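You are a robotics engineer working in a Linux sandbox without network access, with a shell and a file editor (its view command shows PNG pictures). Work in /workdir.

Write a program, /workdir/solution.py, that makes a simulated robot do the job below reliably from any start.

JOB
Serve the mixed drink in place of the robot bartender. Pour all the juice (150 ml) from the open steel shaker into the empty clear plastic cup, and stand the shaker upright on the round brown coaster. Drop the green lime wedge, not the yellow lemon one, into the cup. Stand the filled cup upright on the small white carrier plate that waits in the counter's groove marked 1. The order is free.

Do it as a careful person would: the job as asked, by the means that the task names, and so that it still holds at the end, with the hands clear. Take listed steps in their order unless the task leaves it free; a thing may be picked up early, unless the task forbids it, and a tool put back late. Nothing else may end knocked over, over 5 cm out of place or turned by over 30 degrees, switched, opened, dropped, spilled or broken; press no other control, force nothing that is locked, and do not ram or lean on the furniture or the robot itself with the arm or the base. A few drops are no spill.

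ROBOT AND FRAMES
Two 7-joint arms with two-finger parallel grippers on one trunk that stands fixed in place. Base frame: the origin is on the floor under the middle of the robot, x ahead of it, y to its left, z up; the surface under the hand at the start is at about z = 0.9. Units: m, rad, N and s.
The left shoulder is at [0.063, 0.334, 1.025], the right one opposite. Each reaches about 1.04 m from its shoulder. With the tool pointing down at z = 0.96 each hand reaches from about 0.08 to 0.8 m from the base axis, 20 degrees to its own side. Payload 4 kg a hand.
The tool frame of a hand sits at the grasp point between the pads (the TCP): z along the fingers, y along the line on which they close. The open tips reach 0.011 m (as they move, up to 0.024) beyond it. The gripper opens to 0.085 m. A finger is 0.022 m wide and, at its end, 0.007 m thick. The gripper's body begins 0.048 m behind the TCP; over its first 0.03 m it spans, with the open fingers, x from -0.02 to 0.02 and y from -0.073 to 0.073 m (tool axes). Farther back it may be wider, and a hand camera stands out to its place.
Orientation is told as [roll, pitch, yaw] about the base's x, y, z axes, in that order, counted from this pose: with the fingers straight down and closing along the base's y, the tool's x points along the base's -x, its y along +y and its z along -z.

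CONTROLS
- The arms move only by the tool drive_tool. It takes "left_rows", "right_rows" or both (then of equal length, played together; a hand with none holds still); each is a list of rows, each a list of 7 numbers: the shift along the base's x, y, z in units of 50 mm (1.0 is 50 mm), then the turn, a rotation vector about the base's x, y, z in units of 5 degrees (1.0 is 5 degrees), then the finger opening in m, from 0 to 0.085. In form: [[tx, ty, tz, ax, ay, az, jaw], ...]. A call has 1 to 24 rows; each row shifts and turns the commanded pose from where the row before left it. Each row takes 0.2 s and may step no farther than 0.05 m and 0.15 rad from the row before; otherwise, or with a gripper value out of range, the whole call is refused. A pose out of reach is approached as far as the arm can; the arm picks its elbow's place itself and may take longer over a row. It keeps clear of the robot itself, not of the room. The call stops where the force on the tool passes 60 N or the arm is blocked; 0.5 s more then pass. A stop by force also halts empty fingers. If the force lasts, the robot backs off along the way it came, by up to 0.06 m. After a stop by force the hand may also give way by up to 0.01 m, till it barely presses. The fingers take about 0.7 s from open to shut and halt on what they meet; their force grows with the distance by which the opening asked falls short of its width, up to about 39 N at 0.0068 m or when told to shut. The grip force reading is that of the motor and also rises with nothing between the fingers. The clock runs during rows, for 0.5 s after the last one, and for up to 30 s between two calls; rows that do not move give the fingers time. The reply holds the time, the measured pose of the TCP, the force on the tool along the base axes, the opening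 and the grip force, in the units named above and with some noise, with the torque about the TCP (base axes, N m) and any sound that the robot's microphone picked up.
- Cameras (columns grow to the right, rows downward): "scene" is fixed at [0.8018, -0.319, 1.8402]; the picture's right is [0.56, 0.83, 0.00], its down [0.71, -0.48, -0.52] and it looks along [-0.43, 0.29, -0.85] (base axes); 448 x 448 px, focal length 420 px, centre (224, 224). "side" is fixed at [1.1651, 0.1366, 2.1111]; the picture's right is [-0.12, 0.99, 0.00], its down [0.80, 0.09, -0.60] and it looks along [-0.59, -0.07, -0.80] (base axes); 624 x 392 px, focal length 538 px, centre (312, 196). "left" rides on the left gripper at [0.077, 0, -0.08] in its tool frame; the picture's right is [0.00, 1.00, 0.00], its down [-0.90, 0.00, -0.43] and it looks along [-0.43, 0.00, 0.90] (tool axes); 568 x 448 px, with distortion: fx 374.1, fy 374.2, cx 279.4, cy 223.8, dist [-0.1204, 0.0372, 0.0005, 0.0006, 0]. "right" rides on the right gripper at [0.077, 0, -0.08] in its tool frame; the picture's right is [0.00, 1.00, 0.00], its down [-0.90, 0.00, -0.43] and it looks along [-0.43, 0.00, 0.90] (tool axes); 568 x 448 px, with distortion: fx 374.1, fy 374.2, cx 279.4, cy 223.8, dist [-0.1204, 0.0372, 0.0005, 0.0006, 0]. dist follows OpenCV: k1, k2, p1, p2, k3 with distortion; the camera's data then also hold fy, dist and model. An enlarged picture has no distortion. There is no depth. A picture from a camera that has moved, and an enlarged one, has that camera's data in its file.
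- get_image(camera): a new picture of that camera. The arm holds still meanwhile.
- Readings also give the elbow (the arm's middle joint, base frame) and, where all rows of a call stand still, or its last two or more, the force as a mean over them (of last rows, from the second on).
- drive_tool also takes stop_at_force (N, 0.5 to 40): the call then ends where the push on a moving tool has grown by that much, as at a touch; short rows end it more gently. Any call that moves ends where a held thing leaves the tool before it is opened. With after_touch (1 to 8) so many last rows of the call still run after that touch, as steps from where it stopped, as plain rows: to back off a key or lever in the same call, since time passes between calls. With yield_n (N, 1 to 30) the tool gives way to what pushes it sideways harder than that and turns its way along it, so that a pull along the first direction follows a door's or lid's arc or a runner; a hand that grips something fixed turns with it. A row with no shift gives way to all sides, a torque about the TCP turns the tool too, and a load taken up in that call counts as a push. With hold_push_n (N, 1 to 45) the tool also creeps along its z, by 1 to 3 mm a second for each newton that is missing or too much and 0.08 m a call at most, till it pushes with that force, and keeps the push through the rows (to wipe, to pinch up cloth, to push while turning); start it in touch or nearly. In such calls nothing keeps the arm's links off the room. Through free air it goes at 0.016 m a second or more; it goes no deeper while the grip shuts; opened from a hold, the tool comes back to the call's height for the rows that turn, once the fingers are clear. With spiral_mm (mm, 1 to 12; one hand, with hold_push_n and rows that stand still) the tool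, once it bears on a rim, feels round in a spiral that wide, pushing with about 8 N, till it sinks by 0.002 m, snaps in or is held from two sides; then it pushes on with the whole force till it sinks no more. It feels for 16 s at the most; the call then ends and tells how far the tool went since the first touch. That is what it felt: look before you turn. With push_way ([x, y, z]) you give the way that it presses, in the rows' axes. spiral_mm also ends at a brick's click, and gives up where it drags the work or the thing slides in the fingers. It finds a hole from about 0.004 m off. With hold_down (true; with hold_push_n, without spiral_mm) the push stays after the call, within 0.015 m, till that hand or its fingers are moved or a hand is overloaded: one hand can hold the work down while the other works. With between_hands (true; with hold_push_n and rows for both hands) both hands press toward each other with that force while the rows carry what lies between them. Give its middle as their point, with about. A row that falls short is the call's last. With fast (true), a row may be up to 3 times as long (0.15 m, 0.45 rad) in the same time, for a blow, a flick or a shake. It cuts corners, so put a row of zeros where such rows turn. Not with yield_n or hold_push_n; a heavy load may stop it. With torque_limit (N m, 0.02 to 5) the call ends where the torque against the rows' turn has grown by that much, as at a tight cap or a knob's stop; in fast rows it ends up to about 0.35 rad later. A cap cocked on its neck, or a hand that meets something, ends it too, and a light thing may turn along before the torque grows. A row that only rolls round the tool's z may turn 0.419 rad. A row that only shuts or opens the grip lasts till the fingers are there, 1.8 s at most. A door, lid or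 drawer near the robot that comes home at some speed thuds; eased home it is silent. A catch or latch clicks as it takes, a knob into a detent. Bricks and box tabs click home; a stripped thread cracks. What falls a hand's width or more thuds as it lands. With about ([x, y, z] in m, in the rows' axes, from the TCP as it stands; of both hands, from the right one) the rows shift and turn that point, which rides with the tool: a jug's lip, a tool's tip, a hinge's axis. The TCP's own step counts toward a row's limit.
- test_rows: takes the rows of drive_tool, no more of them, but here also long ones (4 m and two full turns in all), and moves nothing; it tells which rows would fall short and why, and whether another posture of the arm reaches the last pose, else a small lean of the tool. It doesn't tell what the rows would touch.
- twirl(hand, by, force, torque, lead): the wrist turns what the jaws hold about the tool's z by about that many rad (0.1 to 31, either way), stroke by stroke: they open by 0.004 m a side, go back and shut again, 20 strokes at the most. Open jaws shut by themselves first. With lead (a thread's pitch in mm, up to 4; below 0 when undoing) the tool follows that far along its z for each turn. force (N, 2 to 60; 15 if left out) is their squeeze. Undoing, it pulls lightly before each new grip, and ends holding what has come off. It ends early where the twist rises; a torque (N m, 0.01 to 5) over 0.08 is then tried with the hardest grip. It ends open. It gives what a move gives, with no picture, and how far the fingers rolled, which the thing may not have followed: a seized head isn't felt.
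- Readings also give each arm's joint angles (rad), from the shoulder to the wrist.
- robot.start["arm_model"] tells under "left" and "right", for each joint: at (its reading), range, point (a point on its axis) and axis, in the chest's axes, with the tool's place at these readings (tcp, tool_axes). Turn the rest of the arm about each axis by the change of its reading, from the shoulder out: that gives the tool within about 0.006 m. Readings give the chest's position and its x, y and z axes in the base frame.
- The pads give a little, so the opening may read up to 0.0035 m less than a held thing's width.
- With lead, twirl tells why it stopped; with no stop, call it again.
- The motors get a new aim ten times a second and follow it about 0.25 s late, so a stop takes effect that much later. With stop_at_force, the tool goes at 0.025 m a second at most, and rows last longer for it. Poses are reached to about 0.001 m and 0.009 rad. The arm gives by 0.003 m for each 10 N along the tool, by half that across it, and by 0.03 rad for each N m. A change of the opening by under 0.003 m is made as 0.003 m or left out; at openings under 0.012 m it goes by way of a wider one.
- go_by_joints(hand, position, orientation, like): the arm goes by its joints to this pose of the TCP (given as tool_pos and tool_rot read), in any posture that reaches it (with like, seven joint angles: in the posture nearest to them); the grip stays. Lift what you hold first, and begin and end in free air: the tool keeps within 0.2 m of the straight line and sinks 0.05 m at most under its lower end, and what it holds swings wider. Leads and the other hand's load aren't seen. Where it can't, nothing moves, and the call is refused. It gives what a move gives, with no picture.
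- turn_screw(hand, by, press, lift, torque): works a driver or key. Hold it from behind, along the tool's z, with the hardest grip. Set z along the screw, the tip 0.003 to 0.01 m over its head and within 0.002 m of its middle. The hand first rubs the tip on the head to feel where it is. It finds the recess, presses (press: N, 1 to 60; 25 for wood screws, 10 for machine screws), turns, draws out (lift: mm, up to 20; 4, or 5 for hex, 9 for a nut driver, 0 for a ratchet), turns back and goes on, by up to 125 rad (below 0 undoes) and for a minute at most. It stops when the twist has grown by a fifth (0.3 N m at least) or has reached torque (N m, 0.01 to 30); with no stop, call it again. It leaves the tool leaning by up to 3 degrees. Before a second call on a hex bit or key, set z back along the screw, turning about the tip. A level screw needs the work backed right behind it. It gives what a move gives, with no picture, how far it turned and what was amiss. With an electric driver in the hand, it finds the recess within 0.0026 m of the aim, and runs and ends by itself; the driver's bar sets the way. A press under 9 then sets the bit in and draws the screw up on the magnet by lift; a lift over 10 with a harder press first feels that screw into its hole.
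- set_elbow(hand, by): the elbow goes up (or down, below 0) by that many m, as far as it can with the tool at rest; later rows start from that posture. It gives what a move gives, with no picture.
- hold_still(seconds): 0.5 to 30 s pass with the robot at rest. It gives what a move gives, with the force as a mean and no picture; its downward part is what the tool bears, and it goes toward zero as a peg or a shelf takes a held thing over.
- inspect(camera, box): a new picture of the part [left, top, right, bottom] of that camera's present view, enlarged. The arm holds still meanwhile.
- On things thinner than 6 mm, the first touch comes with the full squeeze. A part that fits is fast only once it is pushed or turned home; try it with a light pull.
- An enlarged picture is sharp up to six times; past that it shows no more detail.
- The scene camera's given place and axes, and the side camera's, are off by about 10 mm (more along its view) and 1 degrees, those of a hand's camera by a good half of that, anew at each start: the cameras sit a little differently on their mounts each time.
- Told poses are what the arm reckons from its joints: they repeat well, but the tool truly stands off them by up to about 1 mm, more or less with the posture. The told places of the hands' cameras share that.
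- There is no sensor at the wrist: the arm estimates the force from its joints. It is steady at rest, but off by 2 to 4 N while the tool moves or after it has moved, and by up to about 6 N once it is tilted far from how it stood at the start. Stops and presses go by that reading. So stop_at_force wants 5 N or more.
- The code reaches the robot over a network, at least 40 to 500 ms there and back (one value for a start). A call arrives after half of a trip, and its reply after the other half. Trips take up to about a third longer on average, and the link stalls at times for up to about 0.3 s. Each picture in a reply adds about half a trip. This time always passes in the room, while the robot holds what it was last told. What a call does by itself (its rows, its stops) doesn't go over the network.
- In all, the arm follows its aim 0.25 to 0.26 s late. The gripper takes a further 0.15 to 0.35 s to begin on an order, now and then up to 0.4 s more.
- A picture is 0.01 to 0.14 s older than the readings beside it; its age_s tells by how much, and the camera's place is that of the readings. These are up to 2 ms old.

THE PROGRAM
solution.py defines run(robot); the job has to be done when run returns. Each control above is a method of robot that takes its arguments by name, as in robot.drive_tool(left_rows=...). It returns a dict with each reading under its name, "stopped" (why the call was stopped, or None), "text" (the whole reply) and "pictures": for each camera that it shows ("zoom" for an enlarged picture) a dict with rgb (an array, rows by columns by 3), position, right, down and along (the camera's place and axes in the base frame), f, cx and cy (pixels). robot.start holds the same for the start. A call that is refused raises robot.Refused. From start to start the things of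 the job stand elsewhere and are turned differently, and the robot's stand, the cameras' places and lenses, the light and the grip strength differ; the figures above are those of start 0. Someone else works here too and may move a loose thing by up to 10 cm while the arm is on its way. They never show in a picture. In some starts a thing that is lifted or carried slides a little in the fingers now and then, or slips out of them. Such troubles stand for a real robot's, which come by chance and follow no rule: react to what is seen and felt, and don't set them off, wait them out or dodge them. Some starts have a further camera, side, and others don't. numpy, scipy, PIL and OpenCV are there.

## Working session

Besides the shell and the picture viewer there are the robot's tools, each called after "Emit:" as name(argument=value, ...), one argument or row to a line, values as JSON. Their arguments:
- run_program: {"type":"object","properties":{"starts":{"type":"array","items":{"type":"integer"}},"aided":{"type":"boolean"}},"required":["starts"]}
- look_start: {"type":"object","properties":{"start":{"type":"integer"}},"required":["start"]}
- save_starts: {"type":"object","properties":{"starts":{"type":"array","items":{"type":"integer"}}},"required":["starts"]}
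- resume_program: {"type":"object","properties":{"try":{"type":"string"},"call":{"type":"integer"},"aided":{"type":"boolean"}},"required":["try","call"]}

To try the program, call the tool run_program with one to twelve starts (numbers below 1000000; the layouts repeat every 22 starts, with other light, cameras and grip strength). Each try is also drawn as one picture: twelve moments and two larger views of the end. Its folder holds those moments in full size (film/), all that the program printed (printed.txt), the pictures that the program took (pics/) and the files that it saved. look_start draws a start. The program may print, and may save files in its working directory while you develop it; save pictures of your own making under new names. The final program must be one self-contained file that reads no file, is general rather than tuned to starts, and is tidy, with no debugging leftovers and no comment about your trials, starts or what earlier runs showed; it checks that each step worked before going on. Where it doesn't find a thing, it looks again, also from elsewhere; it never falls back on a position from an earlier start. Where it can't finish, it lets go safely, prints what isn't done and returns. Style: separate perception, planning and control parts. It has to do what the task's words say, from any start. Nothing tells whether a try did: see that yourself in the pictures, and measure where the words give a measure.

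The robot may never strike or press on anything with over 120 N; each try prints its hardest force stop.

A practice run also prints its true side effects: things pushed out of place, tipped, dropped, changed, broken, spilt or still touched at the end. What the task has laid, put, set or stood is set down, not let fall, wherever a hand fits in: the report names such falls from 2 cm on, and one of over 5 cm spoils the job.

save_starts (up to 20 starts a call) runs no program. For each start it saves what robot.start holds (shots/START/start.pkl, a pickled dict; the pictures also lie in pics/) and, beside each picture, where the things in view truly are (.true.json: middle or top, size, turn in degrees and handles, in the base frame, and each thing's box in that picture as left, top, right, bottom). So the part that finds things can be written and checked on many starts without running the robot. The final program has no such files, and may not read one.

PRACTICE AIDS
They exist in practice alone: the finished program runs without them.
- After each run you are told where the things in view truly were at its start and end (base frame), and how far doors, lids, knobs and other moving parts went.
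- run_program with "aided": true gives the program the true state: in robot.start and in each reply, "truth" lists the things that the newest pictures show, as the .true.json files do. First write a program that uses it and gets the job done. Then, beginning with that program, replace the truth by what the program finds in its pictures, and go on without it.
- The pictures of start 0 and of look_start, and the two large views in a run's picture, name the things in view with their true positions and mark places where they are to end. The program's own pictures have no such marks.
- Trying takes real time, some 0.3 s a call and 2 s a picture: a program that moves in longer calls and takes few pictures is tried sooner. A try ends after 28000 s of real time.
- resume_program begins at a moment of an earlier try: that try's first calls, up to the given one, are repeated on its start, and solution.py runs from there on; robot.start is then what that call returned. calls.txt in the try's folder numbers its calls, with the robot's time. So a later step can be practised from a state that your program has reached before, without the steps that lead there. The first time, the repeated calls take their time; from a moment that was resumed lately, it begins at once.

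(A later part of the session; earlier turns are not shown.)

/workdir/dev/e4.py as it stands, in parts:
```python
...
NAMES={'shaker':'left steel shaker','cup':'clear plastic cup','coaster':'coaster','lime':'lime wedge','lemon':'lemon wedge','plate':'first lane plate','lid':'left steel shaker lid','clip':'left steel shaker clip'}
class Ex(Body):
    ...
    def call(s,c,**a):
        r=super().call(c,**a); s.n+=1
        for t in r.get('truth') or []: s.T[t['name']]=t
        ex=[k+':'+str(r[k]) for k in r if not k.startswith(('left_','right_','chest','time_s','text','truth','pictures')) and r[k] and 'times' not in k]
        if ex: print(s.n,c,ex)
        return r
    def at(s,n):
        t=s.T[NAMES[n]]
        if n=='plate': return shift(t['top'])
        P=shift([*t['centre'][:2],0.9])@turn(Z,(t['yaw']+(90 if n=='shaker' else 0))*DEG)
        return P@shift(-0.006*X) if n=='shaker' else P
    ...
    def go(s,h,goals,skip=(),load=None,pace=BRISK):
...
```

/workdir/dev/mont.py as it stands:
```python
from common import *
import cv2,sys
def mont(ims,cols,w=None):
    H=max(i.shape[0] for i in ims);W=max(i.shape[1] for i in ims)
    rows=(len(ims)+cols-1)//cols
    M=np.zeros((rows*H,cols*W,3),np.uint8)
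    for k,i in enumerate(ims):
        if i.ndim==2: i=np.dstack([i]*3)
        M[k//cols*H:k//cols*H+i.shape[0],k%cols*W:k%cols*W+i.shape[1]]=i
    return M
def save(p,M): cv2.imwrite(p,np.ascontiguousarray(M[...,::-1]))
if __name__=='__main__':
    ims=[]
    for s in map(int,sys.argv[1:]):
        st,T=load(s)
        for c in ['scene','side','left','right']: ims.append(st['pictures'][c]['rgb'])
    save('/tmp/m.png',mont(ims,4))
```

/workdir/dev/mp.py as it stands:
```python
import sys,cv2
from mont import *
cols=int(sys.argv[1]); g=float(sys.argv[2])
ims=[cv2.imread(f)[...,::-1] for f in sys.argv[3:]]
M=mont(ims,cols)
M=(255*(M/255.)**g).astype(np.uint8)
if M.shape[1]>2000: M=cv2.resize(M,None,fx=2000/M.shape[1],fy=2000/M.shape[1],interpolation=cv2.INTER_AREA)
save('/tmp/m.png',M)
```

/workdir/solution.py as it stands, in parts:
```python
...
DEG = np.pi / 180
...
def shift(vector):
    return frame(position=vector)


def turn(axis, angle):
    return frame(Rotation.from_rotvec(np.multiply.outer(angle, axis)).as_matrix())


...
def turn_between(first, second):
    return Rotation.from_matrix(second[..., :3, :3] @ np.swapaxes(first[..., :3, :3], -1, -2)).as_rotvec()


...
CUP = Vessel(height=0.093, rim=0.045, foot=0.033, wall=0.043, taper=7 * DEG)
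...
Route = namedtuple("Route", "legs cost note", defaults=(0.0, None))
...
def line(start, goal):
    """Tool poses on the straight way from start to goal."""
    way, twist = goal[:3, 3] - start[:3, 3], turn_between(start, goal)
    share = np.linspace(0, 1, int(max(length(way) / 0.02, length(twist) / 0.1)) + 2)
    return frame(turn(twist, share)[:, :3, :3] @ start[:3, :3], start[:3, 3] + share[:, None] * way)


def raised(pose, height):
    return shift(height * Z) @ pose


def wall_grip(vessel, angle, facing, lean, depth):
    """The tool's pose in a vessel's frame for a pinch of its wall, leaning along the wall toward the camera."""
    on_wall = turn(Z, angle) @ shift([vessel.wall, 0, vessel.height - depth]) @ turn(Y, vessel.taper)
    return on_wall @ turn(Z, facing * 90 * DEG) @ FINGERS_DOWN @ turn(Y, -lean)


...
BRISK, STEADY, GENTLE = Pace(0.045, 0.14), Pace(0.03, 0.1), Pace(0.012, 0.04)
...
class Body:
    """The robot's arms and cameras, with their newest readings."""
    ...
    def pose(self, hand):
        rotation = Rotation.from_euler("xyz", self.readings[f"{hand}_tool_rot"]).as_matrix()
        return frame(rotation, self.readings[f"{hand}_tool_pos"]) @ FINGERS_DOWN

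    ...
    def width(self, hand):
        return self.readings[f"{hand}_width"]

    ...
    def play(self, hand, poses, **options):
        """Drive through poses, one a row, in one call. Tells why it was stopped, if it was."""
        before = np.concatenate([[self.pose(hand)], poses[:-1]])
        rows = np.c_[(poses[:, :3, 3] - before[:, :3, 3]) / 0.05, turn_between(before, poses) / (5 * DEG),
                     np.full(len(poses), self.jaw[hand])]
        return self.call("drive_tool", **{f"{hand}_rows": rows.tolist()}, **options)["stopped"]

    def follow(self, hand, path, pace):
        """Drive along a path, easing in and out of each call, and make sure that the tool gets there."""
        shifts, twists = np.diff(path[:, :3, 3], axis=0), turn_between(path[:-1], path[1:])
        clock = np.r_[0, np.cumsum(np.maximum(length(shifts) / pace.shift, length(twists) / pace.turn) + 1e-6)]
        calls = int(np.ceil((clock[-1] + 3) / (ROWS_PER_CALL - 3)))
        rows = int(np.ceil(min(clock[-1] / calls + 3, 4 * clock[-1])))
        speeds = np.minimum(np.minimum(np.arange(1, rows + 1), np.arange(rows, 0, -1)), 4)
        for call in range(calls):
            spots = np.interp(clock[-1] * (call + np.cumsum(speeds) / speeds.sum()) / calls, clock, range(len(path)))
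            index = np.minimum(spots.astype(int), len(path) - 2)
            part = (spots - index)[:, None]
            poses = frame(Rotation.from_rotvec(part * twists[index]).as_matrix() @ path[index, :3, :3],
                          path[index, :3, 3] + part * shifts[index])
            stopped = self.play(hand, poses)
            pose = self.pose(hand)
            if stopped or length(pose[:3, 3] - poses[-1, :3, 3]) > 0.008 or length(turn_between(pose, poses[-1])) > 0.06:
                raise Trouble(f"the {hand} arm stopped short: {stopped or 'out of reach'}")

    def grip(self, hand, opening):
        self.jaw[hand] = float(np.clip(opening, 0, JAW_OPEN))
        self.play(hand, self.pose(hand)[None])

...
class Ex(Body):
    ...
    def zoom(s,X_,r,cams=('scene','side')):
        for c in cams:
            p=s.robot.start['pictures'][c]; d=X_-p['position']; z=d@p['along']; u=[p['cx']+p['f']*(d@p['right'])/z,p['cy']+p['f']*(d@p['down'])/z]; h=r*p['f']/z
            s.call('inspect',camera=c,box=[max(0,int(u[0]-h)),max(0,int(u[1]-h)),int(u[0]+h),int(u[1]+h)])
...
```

View /tmp/m.png

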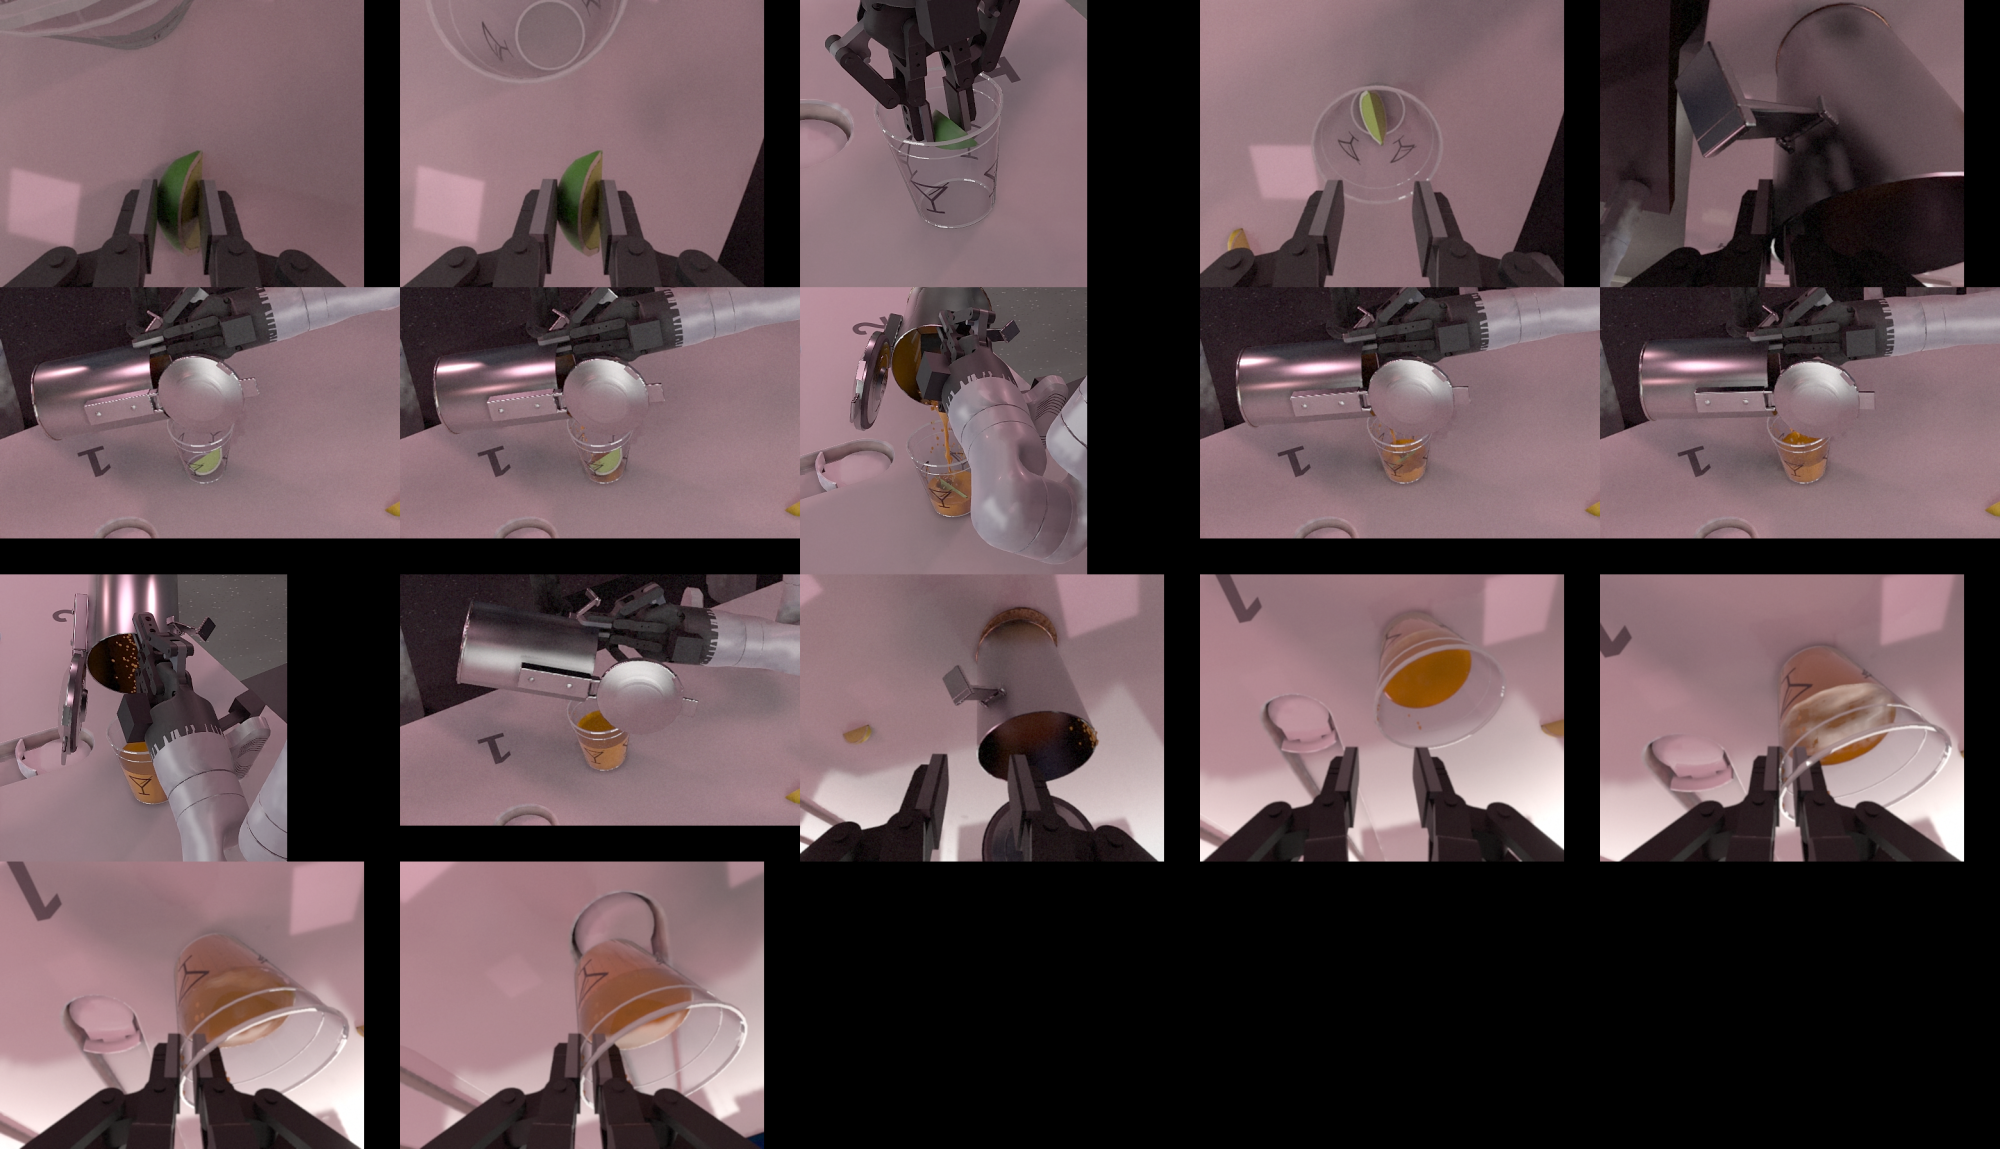

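```bash
cd /workdir/dev; sed -n '1,/^def park/p' e4.py | sed "s/and 'times' not in k/and 'times' not in k and 'allow' not in k/" > exlib.py; cat > e5.py <<'E'
def run(robot):
    r=robot.get_image(camera='scene'); robot.start['truth']=r['truth']; robot.start['pictures']=dict(r['pictures']); print(list(robot.start)[-4:])
    b=Ex(robot); h='right'; b.jaw[h]=0.03
    for k,(lean,depth,taper) in enumerate([(0,0.008,7),(0,0.008,0),(0,0.0,7),(0,-0.006,7),(0,0.008,10),(0,0.017,7),(10,0.005,7),(20,0.005,3)]):
        C=b.at('cup'); V=CUP._replace(taper=taper*DEG,wall=0.044-depth*0.12); g=shift(C[:3,3])@wall_grip(V,-2.0,-1,lean*DEG,depth)
        if k==0: b.go(h,[Route([raised(g,0.05)[None]])],['lime'])
        else: b.follow(h,line(b.pose(h),raised(g,0.02)),GENTLE)
        b.follow(h,line(b.pose(h),g),GENTLE); b.grip(h,0); b.call('get_image',camera=h); t=b.T[NAMES['cup']]; o=[np.round(1000*(t['centre']-C[:3,3]-0.0465*Z)@turn(Z,-2.0)[:3,:3]),t['tilt'],b.width(h)]
        b.follow(h,line(g,raised(g,0.015)),GENTLE); b.call('get_image',camera=h); t=b.T[NAMES['cup']]; o+=[np.round(1000*(t['centre']-C[:3,3]-0.0615*Z)@turn(Z,-2.0)[:3,:3]),t['tilt'],b.width(h)]
        b.follow(h,line(b.pose(h),raised(g,0.002)),GENTLE); b.grip(h,0.03); b.call('get_image',camera=h); print(lean,depth,taper,*o)
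E
cat ../src/p0* ../src/p2* ../src/p3* exlib.py e5.py > ../solution.py
```

```text
(no output)
```

Emit:
resume_program(
  try="007_start2",
  call=58,
  aided=true,
)

```text
start 2: the program crashed; ended at 130 s after 17 calls; force stops 0; side effects: lane cup is still touched; picture: runs/008_start2/film.png
truly, at the start (base frame, m): left steel shaker middle [0.373, 0.29, 0.982], turned -154.0 degrees; clear plastic cup middle [0.45, -0.125, 0.947], turned -90.0 degrees; coaster middle [0.603, 0.388, 0.903], turned -10.0 degrees; lime wedge middle [0.405, -0.029, 0.91], turned -78.0 degrees; first lane plate top [0.511, -0.27, 0.886], turned -90.0 degrees; left steel shaker lid middle [0.397, 0.239, 1.115], turned to 95.0 degrees (shut 0.0, open 105.0); left steel shaker clip middle [0.303, 0.328, 1.039], turned to 50.0 degrees (shut 0.0, open 50.0); first lane carrier middle [0.529, -0.272, 0.885], slid to 0.9 (shut 0.0, open 0.9); lemon wedge middle [0.65, 0.075, 0.912], turned -90.0 degrees
truly, at the end (base frame, m): left steel shaker middle [0.616, 0.38, 0.988], turned -108.0 degrees; clear plastic cup middle [0.443, -0.146, 0.951], turned -89.0 degrees; coaster middle [0.601, 0.388, 0.903], turned -11.0 degrees; lime wedge middle [0.447, -0.153, 0.917], turned -47.0 degrees; first lane plate top [0.511, -0.27, 0.886], turned -90.0 degrees; first lane carrier middle [0.529, -0.272, 0.885], slid to 0.9 (shut 0.0, open 0.9); left steel shaker clip middle [0.54, 0.356, 1.045], turned to 50.0 degrees (shut 0.0, open 50.0); lemon wedge middle [0.65, 0.075, 0.912], turned -90.0 degrees; left steel shaker lid middle [0.671, 0.362, 1.121], turned to 95.5 degrees (shut 0.0, open 105.0)
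truly, parts that move: left steel shaker lid turns from 0 (shut) to 105 (open) degrees: 95 at the start, 94.5 to 95.5 on the way, 95.5 at the end; left steel shaker clip turns from 0 (shut) to 50 (open) degrees: 50 at the start, 50 to 50 on the way, 50 at the end; first lane carrier slides from 0 (shut) to 900 (open) mm: 900 at the start, 900 to 900 on the way, 900 at the end
['chest axes', 'truth', 'pictures', 'arm_model']
plan 3 0.0s (np.float64(0.82), None, array([ 0.5105,  0.1913,  0.1954,  1.6912, -0.1364,  1.1824, -0.7027]))
0 0.008 7 [3. 0. 1.] 2 0.0073 [ 9. -0. -7.] 5 0.0073
Traceback (most recent call last):
  File "solution.py", line 421, in run
    b.follow(h,line(b.pose(h),raised(g,0.002)),GENTLE); b.grip(h,0.03); b.call('get_image',camera=h); print(lean,depth,taper,*o)
    ~~~~~~~~^^^^^^^^^^^^^^^^^^^^^^^^^^^^^^^^^^^^^^^^^^
  File "solution.py", line 370, in follow
    raise Trouble(f"the {hand} arm stopped short: {stopped or 'out of reach'}")
<run_path>.Trouble: the right arm stopped short: out of reach
```

```bash
cd /workdir/dev; cat > e5.py <<'E'
def run(robot):
    b=Ex(robot); h='right'; b.jaw[h]=0.03
    for c in('scene','side'): robot.start['pictures'][c]=b.call('get_image',camera=c)['pictures'][c]
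    A=-1.95
    for k,(lean,depth,taper) in enumerate([(0,0.008,0),(0,0.008,13),(0,0.0,13),(0,-0.008,13),(0,0.02,7),(20,0.008,14)]):
        C=b.at('cup'); V=CUP._replace(taper=taper*DEG,wall=0.044-depth*0.12); g=shift(C[:3,3])@wall_grip(V,A,-1,lean*DEG,depth)
        if k==0: b.go(h,[Route([raised(g,0.05)[None]])],['lime'])
        else: b.follow(h,line(b.pose(h),raised(g,0.02)),GENTLE)
        b.follow(h,line(b.pose(h),g),GENTLE); b.grip(h,0); b.call('get_image',camera=h); t=b.T[NAMES['cup']]; o=[np.round(1000*(t['centre']-C[:3,3]-0.0465*Z)@turn(Z,A)[:3,:3]),t['tilt'],b.width(h),b.readings[h+'_force']]
        b.follow(h,line(g,raised(g,0.025)),GENTLE); b.zoom(C[:3,3]+0.085*Z,0.075,['side']); t=b.T[NAMES['cup']]; o+=[np.round(1000*(t['centre']-C[:3,3]-0.0715*Z)@turn(Z,A)[:3,:3]),t['tilt'],b.width(h)]
        b.play(h,np.array([raised(g,x) for x in(0.015,0.005,-0.003)]),stop_at_force=5); o+=[b.pose(h)[2,3]-g[2,3],b.readings[h+'_force']]; b.grip(h,0.03); b.call('get_image',camera=h); print(lean,depth,taper,*o)
E
cat ../src/p0* ../src/p2* ../src/p3* exlib.py e5.py > ../solution.py
```

```text
(no output)
```

Emit:
resume_program(
  try="007_start2",
  call=58,
  aided=true,
)

```text
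start 2: the program crashed; ended at 118 s after 7 calls; force stops 0; side effects: lane cup is still touched; picture: runs/009_start2/film.png
truly, at the start (base frame, m): left steel shaker middle [0.373, 0.29, 0.982], turned -154.0 degrees; clear plastic cup middle [0.45, -0.125, 0.947], turned -90.0 degrees; coaster middle [0.603, 0.388, 0.903], turned -10.0 degrees; lime wedge middle [0.405, -0.029, 0.91], turned -78.0 degrees; first lane plate top [0.511, -0.27, 0.886], turned -90.0 degrees; left steel shaker lid middle [0.397, 0.239, 1.115], turned to 95.0 degrees (shut 0.0, open 105.0); left steel shaker clip middle [0.303, 0.328, 1.039], turned to 50.0 degrees (shut 0.0, open 50.0); first lane carrier middle [0.529, -0.272, 0.885], slid to 0.9 (shut 0.0, open 0.9); lemon wedge middle [0.65, 0.075, 0.912], turned -90.0 degrees
truly, at the end (base frame, m): left steel shaker middle [0.616, 0.38, 0.988], turned -108.0 degrees; clear plastic cup middle [0.443, -0.142, 0.958], turned -89.0 degrees; coaster middle [0.601, 0.388, 0.903], turned -11.0 degrees; first lane plate top [0.511, -0.27, 0.886], turned -90.0 degrees; first lane carrier middle [0.529, -0.272, 0.885], slid to 0.9 (shut 0.0, open 0.9); left steel shaker clip middle [0.54, 0.356, 1.045], turned to 50.0 degrees (shut 0.0, open 50.0); lemon wedge middle [0.65, 0.075, 0.912], turned -90.0 degrees; left steel shaker lid middle [0.671, 0.362, 1.121], turned to 95.5 degrees (shut 0.0, open 105.0)
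truly, parts that move: left steel shaker lid turns from 0 (shut) to 105 (open) degrees: 95 at the start, 95 to 95.5 on the way, 95.5 at the end; left steel shaker clip turns from 0 (shut) to 50 (open) degrees: 50 at the start, 50 to 50 on the way, 50 at the end; first lane carrier slides from 0 (shut) to 900 (open) mm: 900 at the start, 900 to 900 on the way, 900 at the end
plan 3 0.0s (np.float64(0.92), None, array([ 0.5742,  0.2566,  0.2112,  1.5993, -0.0553,  1.2917, -0.7337]))
Traceback (most recent call last):
  File "solution.py", line 421, in run
    b.follow(h,line(g,raised(g,0.025)),GENTLE); b.zoom(C[:3,3]+0.085*Z,0.075,['side']); t=b.T[NAMES['cup']]; o+=[np.round(1000*(t['centre']-C[:3,3]-0.0715*Z)@turn(Z,A)[:3,:3]),t['tilt'],b.width(h)]
    ~~~~~~~~^^^^^^^^^^^^^^^^^^^^^^^^^^^^^^^^^^
  File "solution.py", line 370, in follow
    raise Trouble(f"the {hand} arm stopped short: {stopped or 'out of reach'}")
<run_path>.Trouble: the right arm stopped short: out of reach
```

```bash
cd /workdir/dev; python3 mp.py 3 0.7 ../runs/009_start2/pics/*zoom.png
```

```text
[ WARN:0@0.011] global loadsave.cpp:275 findDecoder imread_('../runs/009_start2/pics/*zoom.png'): can't open/read file: check file path/integrity
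Traceback (most recent call last):
  File "/workdir/dev/mp.py", line 4, in <module>
    ims=[cv2.imread(f)[...,::-1] for f in sys.argv[3:]]
         ~~~~~~~~~~~~~^^^^^^^^^^
TypeError: 'NoneType' object is not subscriptable
```

View /tmp/m.png

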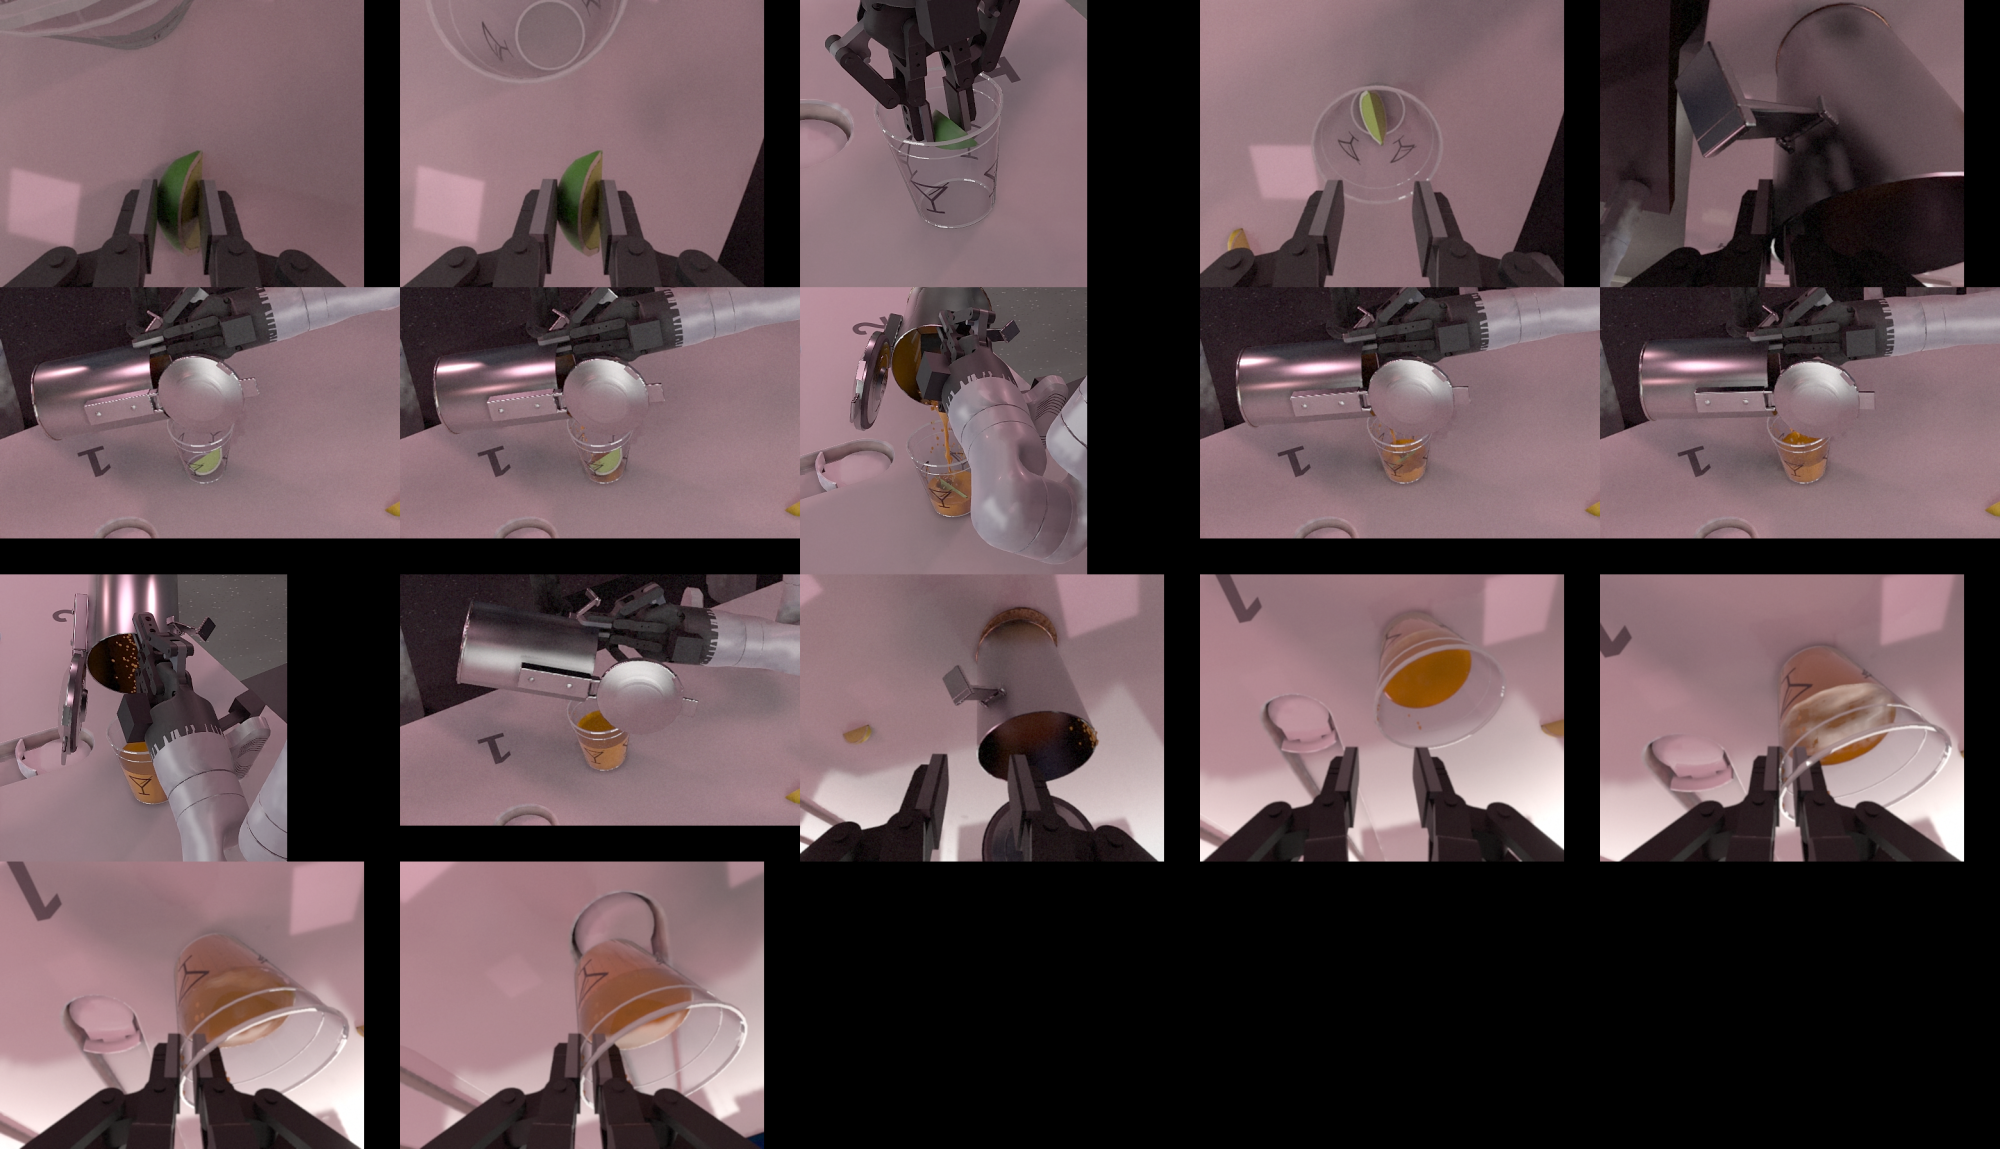

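```bash
cd /workdir/dev; cat >> e5.py <<'E'
def play(s,h,poses,**o):
    r=Body.play(s,h,poses,**o); print('  err',len(poses),np.round(1000*(s.pose(h)-poses[-1])[:3,3],1),np.round(turn_between(poses[-1],s.pose(h))/DEG,1),s.readings[h+'_force'],s.width(h)); return r
Ex.play=play
E
cat ../src/p0* ../src/p2* ../src/p3* exlib.py e5.py | sed 's/> 0.008 or/> 0.03 or/' > ../solution.py
```

```text
(no output)
```

Emit:
resume_program(
  try="007_start2",
  call=58,
  aided=true,
)

```text
start 2: the program ran to its end; ended at 176 s after 56 calls; force stops 0; side effects: none; picture: runs/010_start2/film.png
truly, at the start (base frame, m): left steel shaker middle [0.373, 0.29, 0.982], turned -154.0 degrees; clear plastic cup middle [0.45, -0.125, 0.947], turned -90.0 degrees; coaster middle [0.603, 0.388, 0.903], turned -10.0 degrees; lime wedge middle [0.405, -0.029, 0.91], turned -78.0 degrees; first lane plate top [0.511, -0.27, 0.886], turned -90.0 degrees; left steel shaker lid middle [0.397, 0.239, 1.115], turned to 95.0 degrees (shut 0.0, open 105.0); left steel shaker clip middle [0.303, 0.328, 1.039], turned to 50.0 degrees (shut 0.0, open 50.0); first lane carrier middle [0.529, -0.272, 0.885], slid to 0.9 (shut 0.0, open 0.9); lemon wedge middle [0.65, 0.075, 0.912], turned -90.0 degrees
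truly, at the end (base frame, m): left steel shaker middle [0.616, 0.38, 0.988], turned -108.0 degrees; clear plastic cup middle [0.437, -0.156, 0.947], turned -88.0 degrees; coaster middle [0.601, 0.388, 0.903], turned -11.0 degrees; first lane plate top [0.511, -0.27, 0.886], turned -90.0 degrees; first lane carrier middle [0.529, -0.272, 0.885], slid to 0.9 (shut 0.0, open 0.9); left steel shaker clip middle [0.54, 0.356, 1.045], turned to 50.0 degrees (shut 0.0, open 50.0); lemon wedge middle [0.65, 0.075, 0.912], turned -90.0 degrees; left steel shaker lid middle [0.671, 0.362, 1.121], turned to 95.5 degrees (shut 0.0, open 105.0)
truly, parts that move: left steel shaker lid turns from 0 (shut) to 105 (open) degrees: 95 at the start, 95 to 95.5 on the way, 95.5 at the end; left steel shaker clip turns from 0 (shut) to 50 (open) degrees: 50 at the start, 50 to 50 on the way, 50 at the end; first lane carrier slides from 0 (shut) to 900 (open) mm: 900 at the start, 900 to 900 on the way, 900 at the end
 -0.8, -0.7] 0.0305
  err 5 [ 0.1 -0.1  0.2] [-0.1  0.  -0.2] [2.6, -1.3, 2.6] 0.0305
  err 1 [-0.1  0.2  0.2] [ 0.1 -0.  -0. ] [2.6, -0.7, 3.3] 0.0073
  err 6 [-0.4 -0.2  0.2] [-0.  -0.1  0.2] [1.3, -1.0, -1.5] 0.0073
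36 drive_tool ["stopped:stopped in row 3 (right hand): the force on the tool changed by as much as was asked; the commanded pose now lies on the row's line, as far along as the tool got", "stopped in row 3 (right hand):the force on the tool changed by as much as was asked; the commanded pose now lies on the row's line, as far along as the tool got"]
  err 3 [ 0.  -0.1  3.7] [-0.1  0.  -0.3] [1.4, -0.9, 0.3] 0.0073
  err 1 [0. 0. 0.] [0. 0. 0.] [1.4, -0.8, 1.9] 0.0305
0 -0.008 13 [1. 0. 0.] 1 0.0073 [2.6, -0.7, 3.3] [ 2. -0. -1.] 0 0.0073 0.0006999999999999229 [1.4, -0.9, 0.3]
  err 6 [ 0.3 -0.6  0.4] [0.5 0.1 0. ] [0.6, -1.0, 0.8] 0.0305
  err 5 [-0.2  0.4 -0.8] [-0.2  0.1  0.1] [1.5, -1.2, 1.3] 0.0305
  err 1 [0.9 1.5 2.5] [ 0.8 -0.5  0.1] [2.3, 1.3, 4.7] 0.0056
  err 6 [-1.2 -1.3 -1.9] [-0.7  0.5 -0.2] [1.9, 0.2, -2.3] 0.0056
45 drive_tool ["stopped:stopped in row 3 (right hand): the force on the tool changed by as much as was asked; the commanded pose now lies on the row's line, as far along as the tool got", "stopped in row 3 (right hand):the force on the tool changed by as much as was asked; the commanded pose now lies on the row's line, as far along as the tool got"]
  err 3 [ 0.7 -0.7  6.5] [-0.3  0.1  0.1] [1.4, -0.9, -1.2] 0.0056
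  err 1 [-0.6  1.1 -0.3] [ 0.2 -0.2 -0.1] [1.8, -0.7, 0.6] 0.03
0 0.02 7 [ 4. -1.  1.] 2 0.0056 [2.3, 1.3, 4.7] [ 8. -1. -4.] 4 0.0056 0.0035000000000000586 [1.4, -0.9, -1.2]
  err 13 [-0.2 -0.1 -0.2] [-0.2  0.  -0. ] [0.3, -0.8, 1.8] 0.03
  err 5 [-0.2 -0.6  0.1] [ 0.2 -0.  -0.1] [2.9, -0.4, 1.8] 0.03
  err 1 [0.1 0.2 0.4] [0.  0.  0.1] [2.8, -0.1, 3.0] 0.0076
  err 6 [ 0.5 -0.2  0.2] [ 0.1 -0.  -0.1] [2.3, 0.0, -1.3] 0.0076
54 drive_tool ["stopped:stopped in row 3 (right hand): the force on the tool changed by as much as was asked; the commanded pose now lies on the row's line, as far along as the tool got", "stopped in row 3 (right hand):the force on the tool changed by as much as was asked; the commanded pose now lies on the row's line, as far along as the tool got"]
  err 3 [-0.3 -0.1  5.2] [ 0.1 -0.  -0.1] [2.4, -1.9, 2.8] 0.0076
  err 1 [ 0.  -0.1  0. ] [0. 0. 0.] [2.3, -1.6, 2.6] 0.0297
20 0.008 14 [ 4. -1.  0.] 1 0.0076 [2.8, -0.1, 3.0] [ 3. -1. -2.] 1 0.0076 0.0021999999999999797 [2.4, -1.9, 2.8]
```

```bash
cd /workdir/dev; grep -v "stopped" ../runs/010_start2/printed.txt | head -23
```

```text
plan 3 0.0s (np.float64(0.92), None, array([ 0.5742,  0.2566,  0.2112,  1.5993, -0.0553,  1.2917, -0.7337]))
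  err 18 [ 0.3  0.7 -0.3] [ 0.1 -0.  -0.1] [0.3, -2.5, 1.8] 0.0305
  err 8 [ 0.  -0.9  0.4] [0.1 0.  0. ] [1.2, -1.3, 1.1] 0.0305
  err 1 [2.3 4.8 6.3] [ 2.1 -1.2  0.2] [1.7, 2.9, 8.1] 0.0076
  err 6 [-2.4 -4.5 -7.2] [-2.5  1.1 -0.4] [1.1, -0.6, -3.0] 0.0073
  err 3 [-0.1 -0.1 13.9] [ 0.  -0.2  0.1] [0.5, -0.5, -0.7] 0.0073
  err 1 [ 0.  -0.1  0.1] [ 0.1 -0.   0. ] [0.3, -0.8, 0.7] 0.03
0 0.008 0 [3. 0. 2.] 6 0.0076 [1.7, 2.9, 8.1] [ 19.  -1. -15.] 13 0.0073 0.01090000000000002 [0.5, -0.5, -0.7]
  err 9 [-0.5  0.6  0. ] [-0.1  0.1 -0.1] [1.8, -0.8, 2.2] 0.03
  err 5 [ 0.6 -0.  -0.2] [-0.2  0.2 -0.1] [1.7, -2.2, 0.1] 0.03
  err 1 [-0.1  0.2  0.3] [ 0.3 -0.2 -0. ] [0.9, -1.5, 0.3] 0.0073
  err 6 [ 0.  -0.3 -0.2] [ 0.  -0.  -0.1] [0.5, -0.4, -2.1] 0.0073
  err 3 [-0.2 -0.2  3.1] [ 0.1 -0.  -0.1] [1.7, -1.2, 1.5] 0.0073
  err 1 [-0.1 -0.1 -0.1] [0. 0. 0.] [1.5, -1.7, 1.2] 0.03
0 0.008 13 [3. 0. 0.] 1 0.0073 [0.9, -1.5, 0.3] [3. 0. 0.] 1 0.0073 9.999999999998899e-05 [1.7, -1.2, 1.5]
  err 6 [-0.1  0.6  0.5] [ 0.1 -0.  -0.1] [2.1, -0.9, 0.3] 0.03
  err 5 [-0.4  0.1 -0.7] [-0.2  0.2  0.2] [0.8, -0.7, 1.1] 0.03
  err 1 [0.1 0.1 0. ] [ 0.1 -0.  -0. ] [1.1, -0.3, 1.6] 0.0073
  err 6 [ 0.5 -0.4  0.7] [ 0.  -0.   0.2] [1.6, 0.1, -1.6] 0.0073
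  err 3 [-0.2  0.8  2.4] [-0.1  0.  -0.3] [1.4, -0.4, 1.5] 0.0073
  err 1 [0. 0. 0.] [0. 0. 0.] [1.5, -0.4, 1.3] 0.0305
0 0.0 13 [ 2. -0.  0.] 1 0.0073 [1.1, -0.3, 1.6] [2. 1. 1.] 1 0.0073 -0.0006000000000000449 [1.4, -0.4, 1.5]
  err 6 [ 0.1 -0.2 -0.3] [-0.  -0.1  0.2] [2.2, -0.8, -0.7] 0.0305
```

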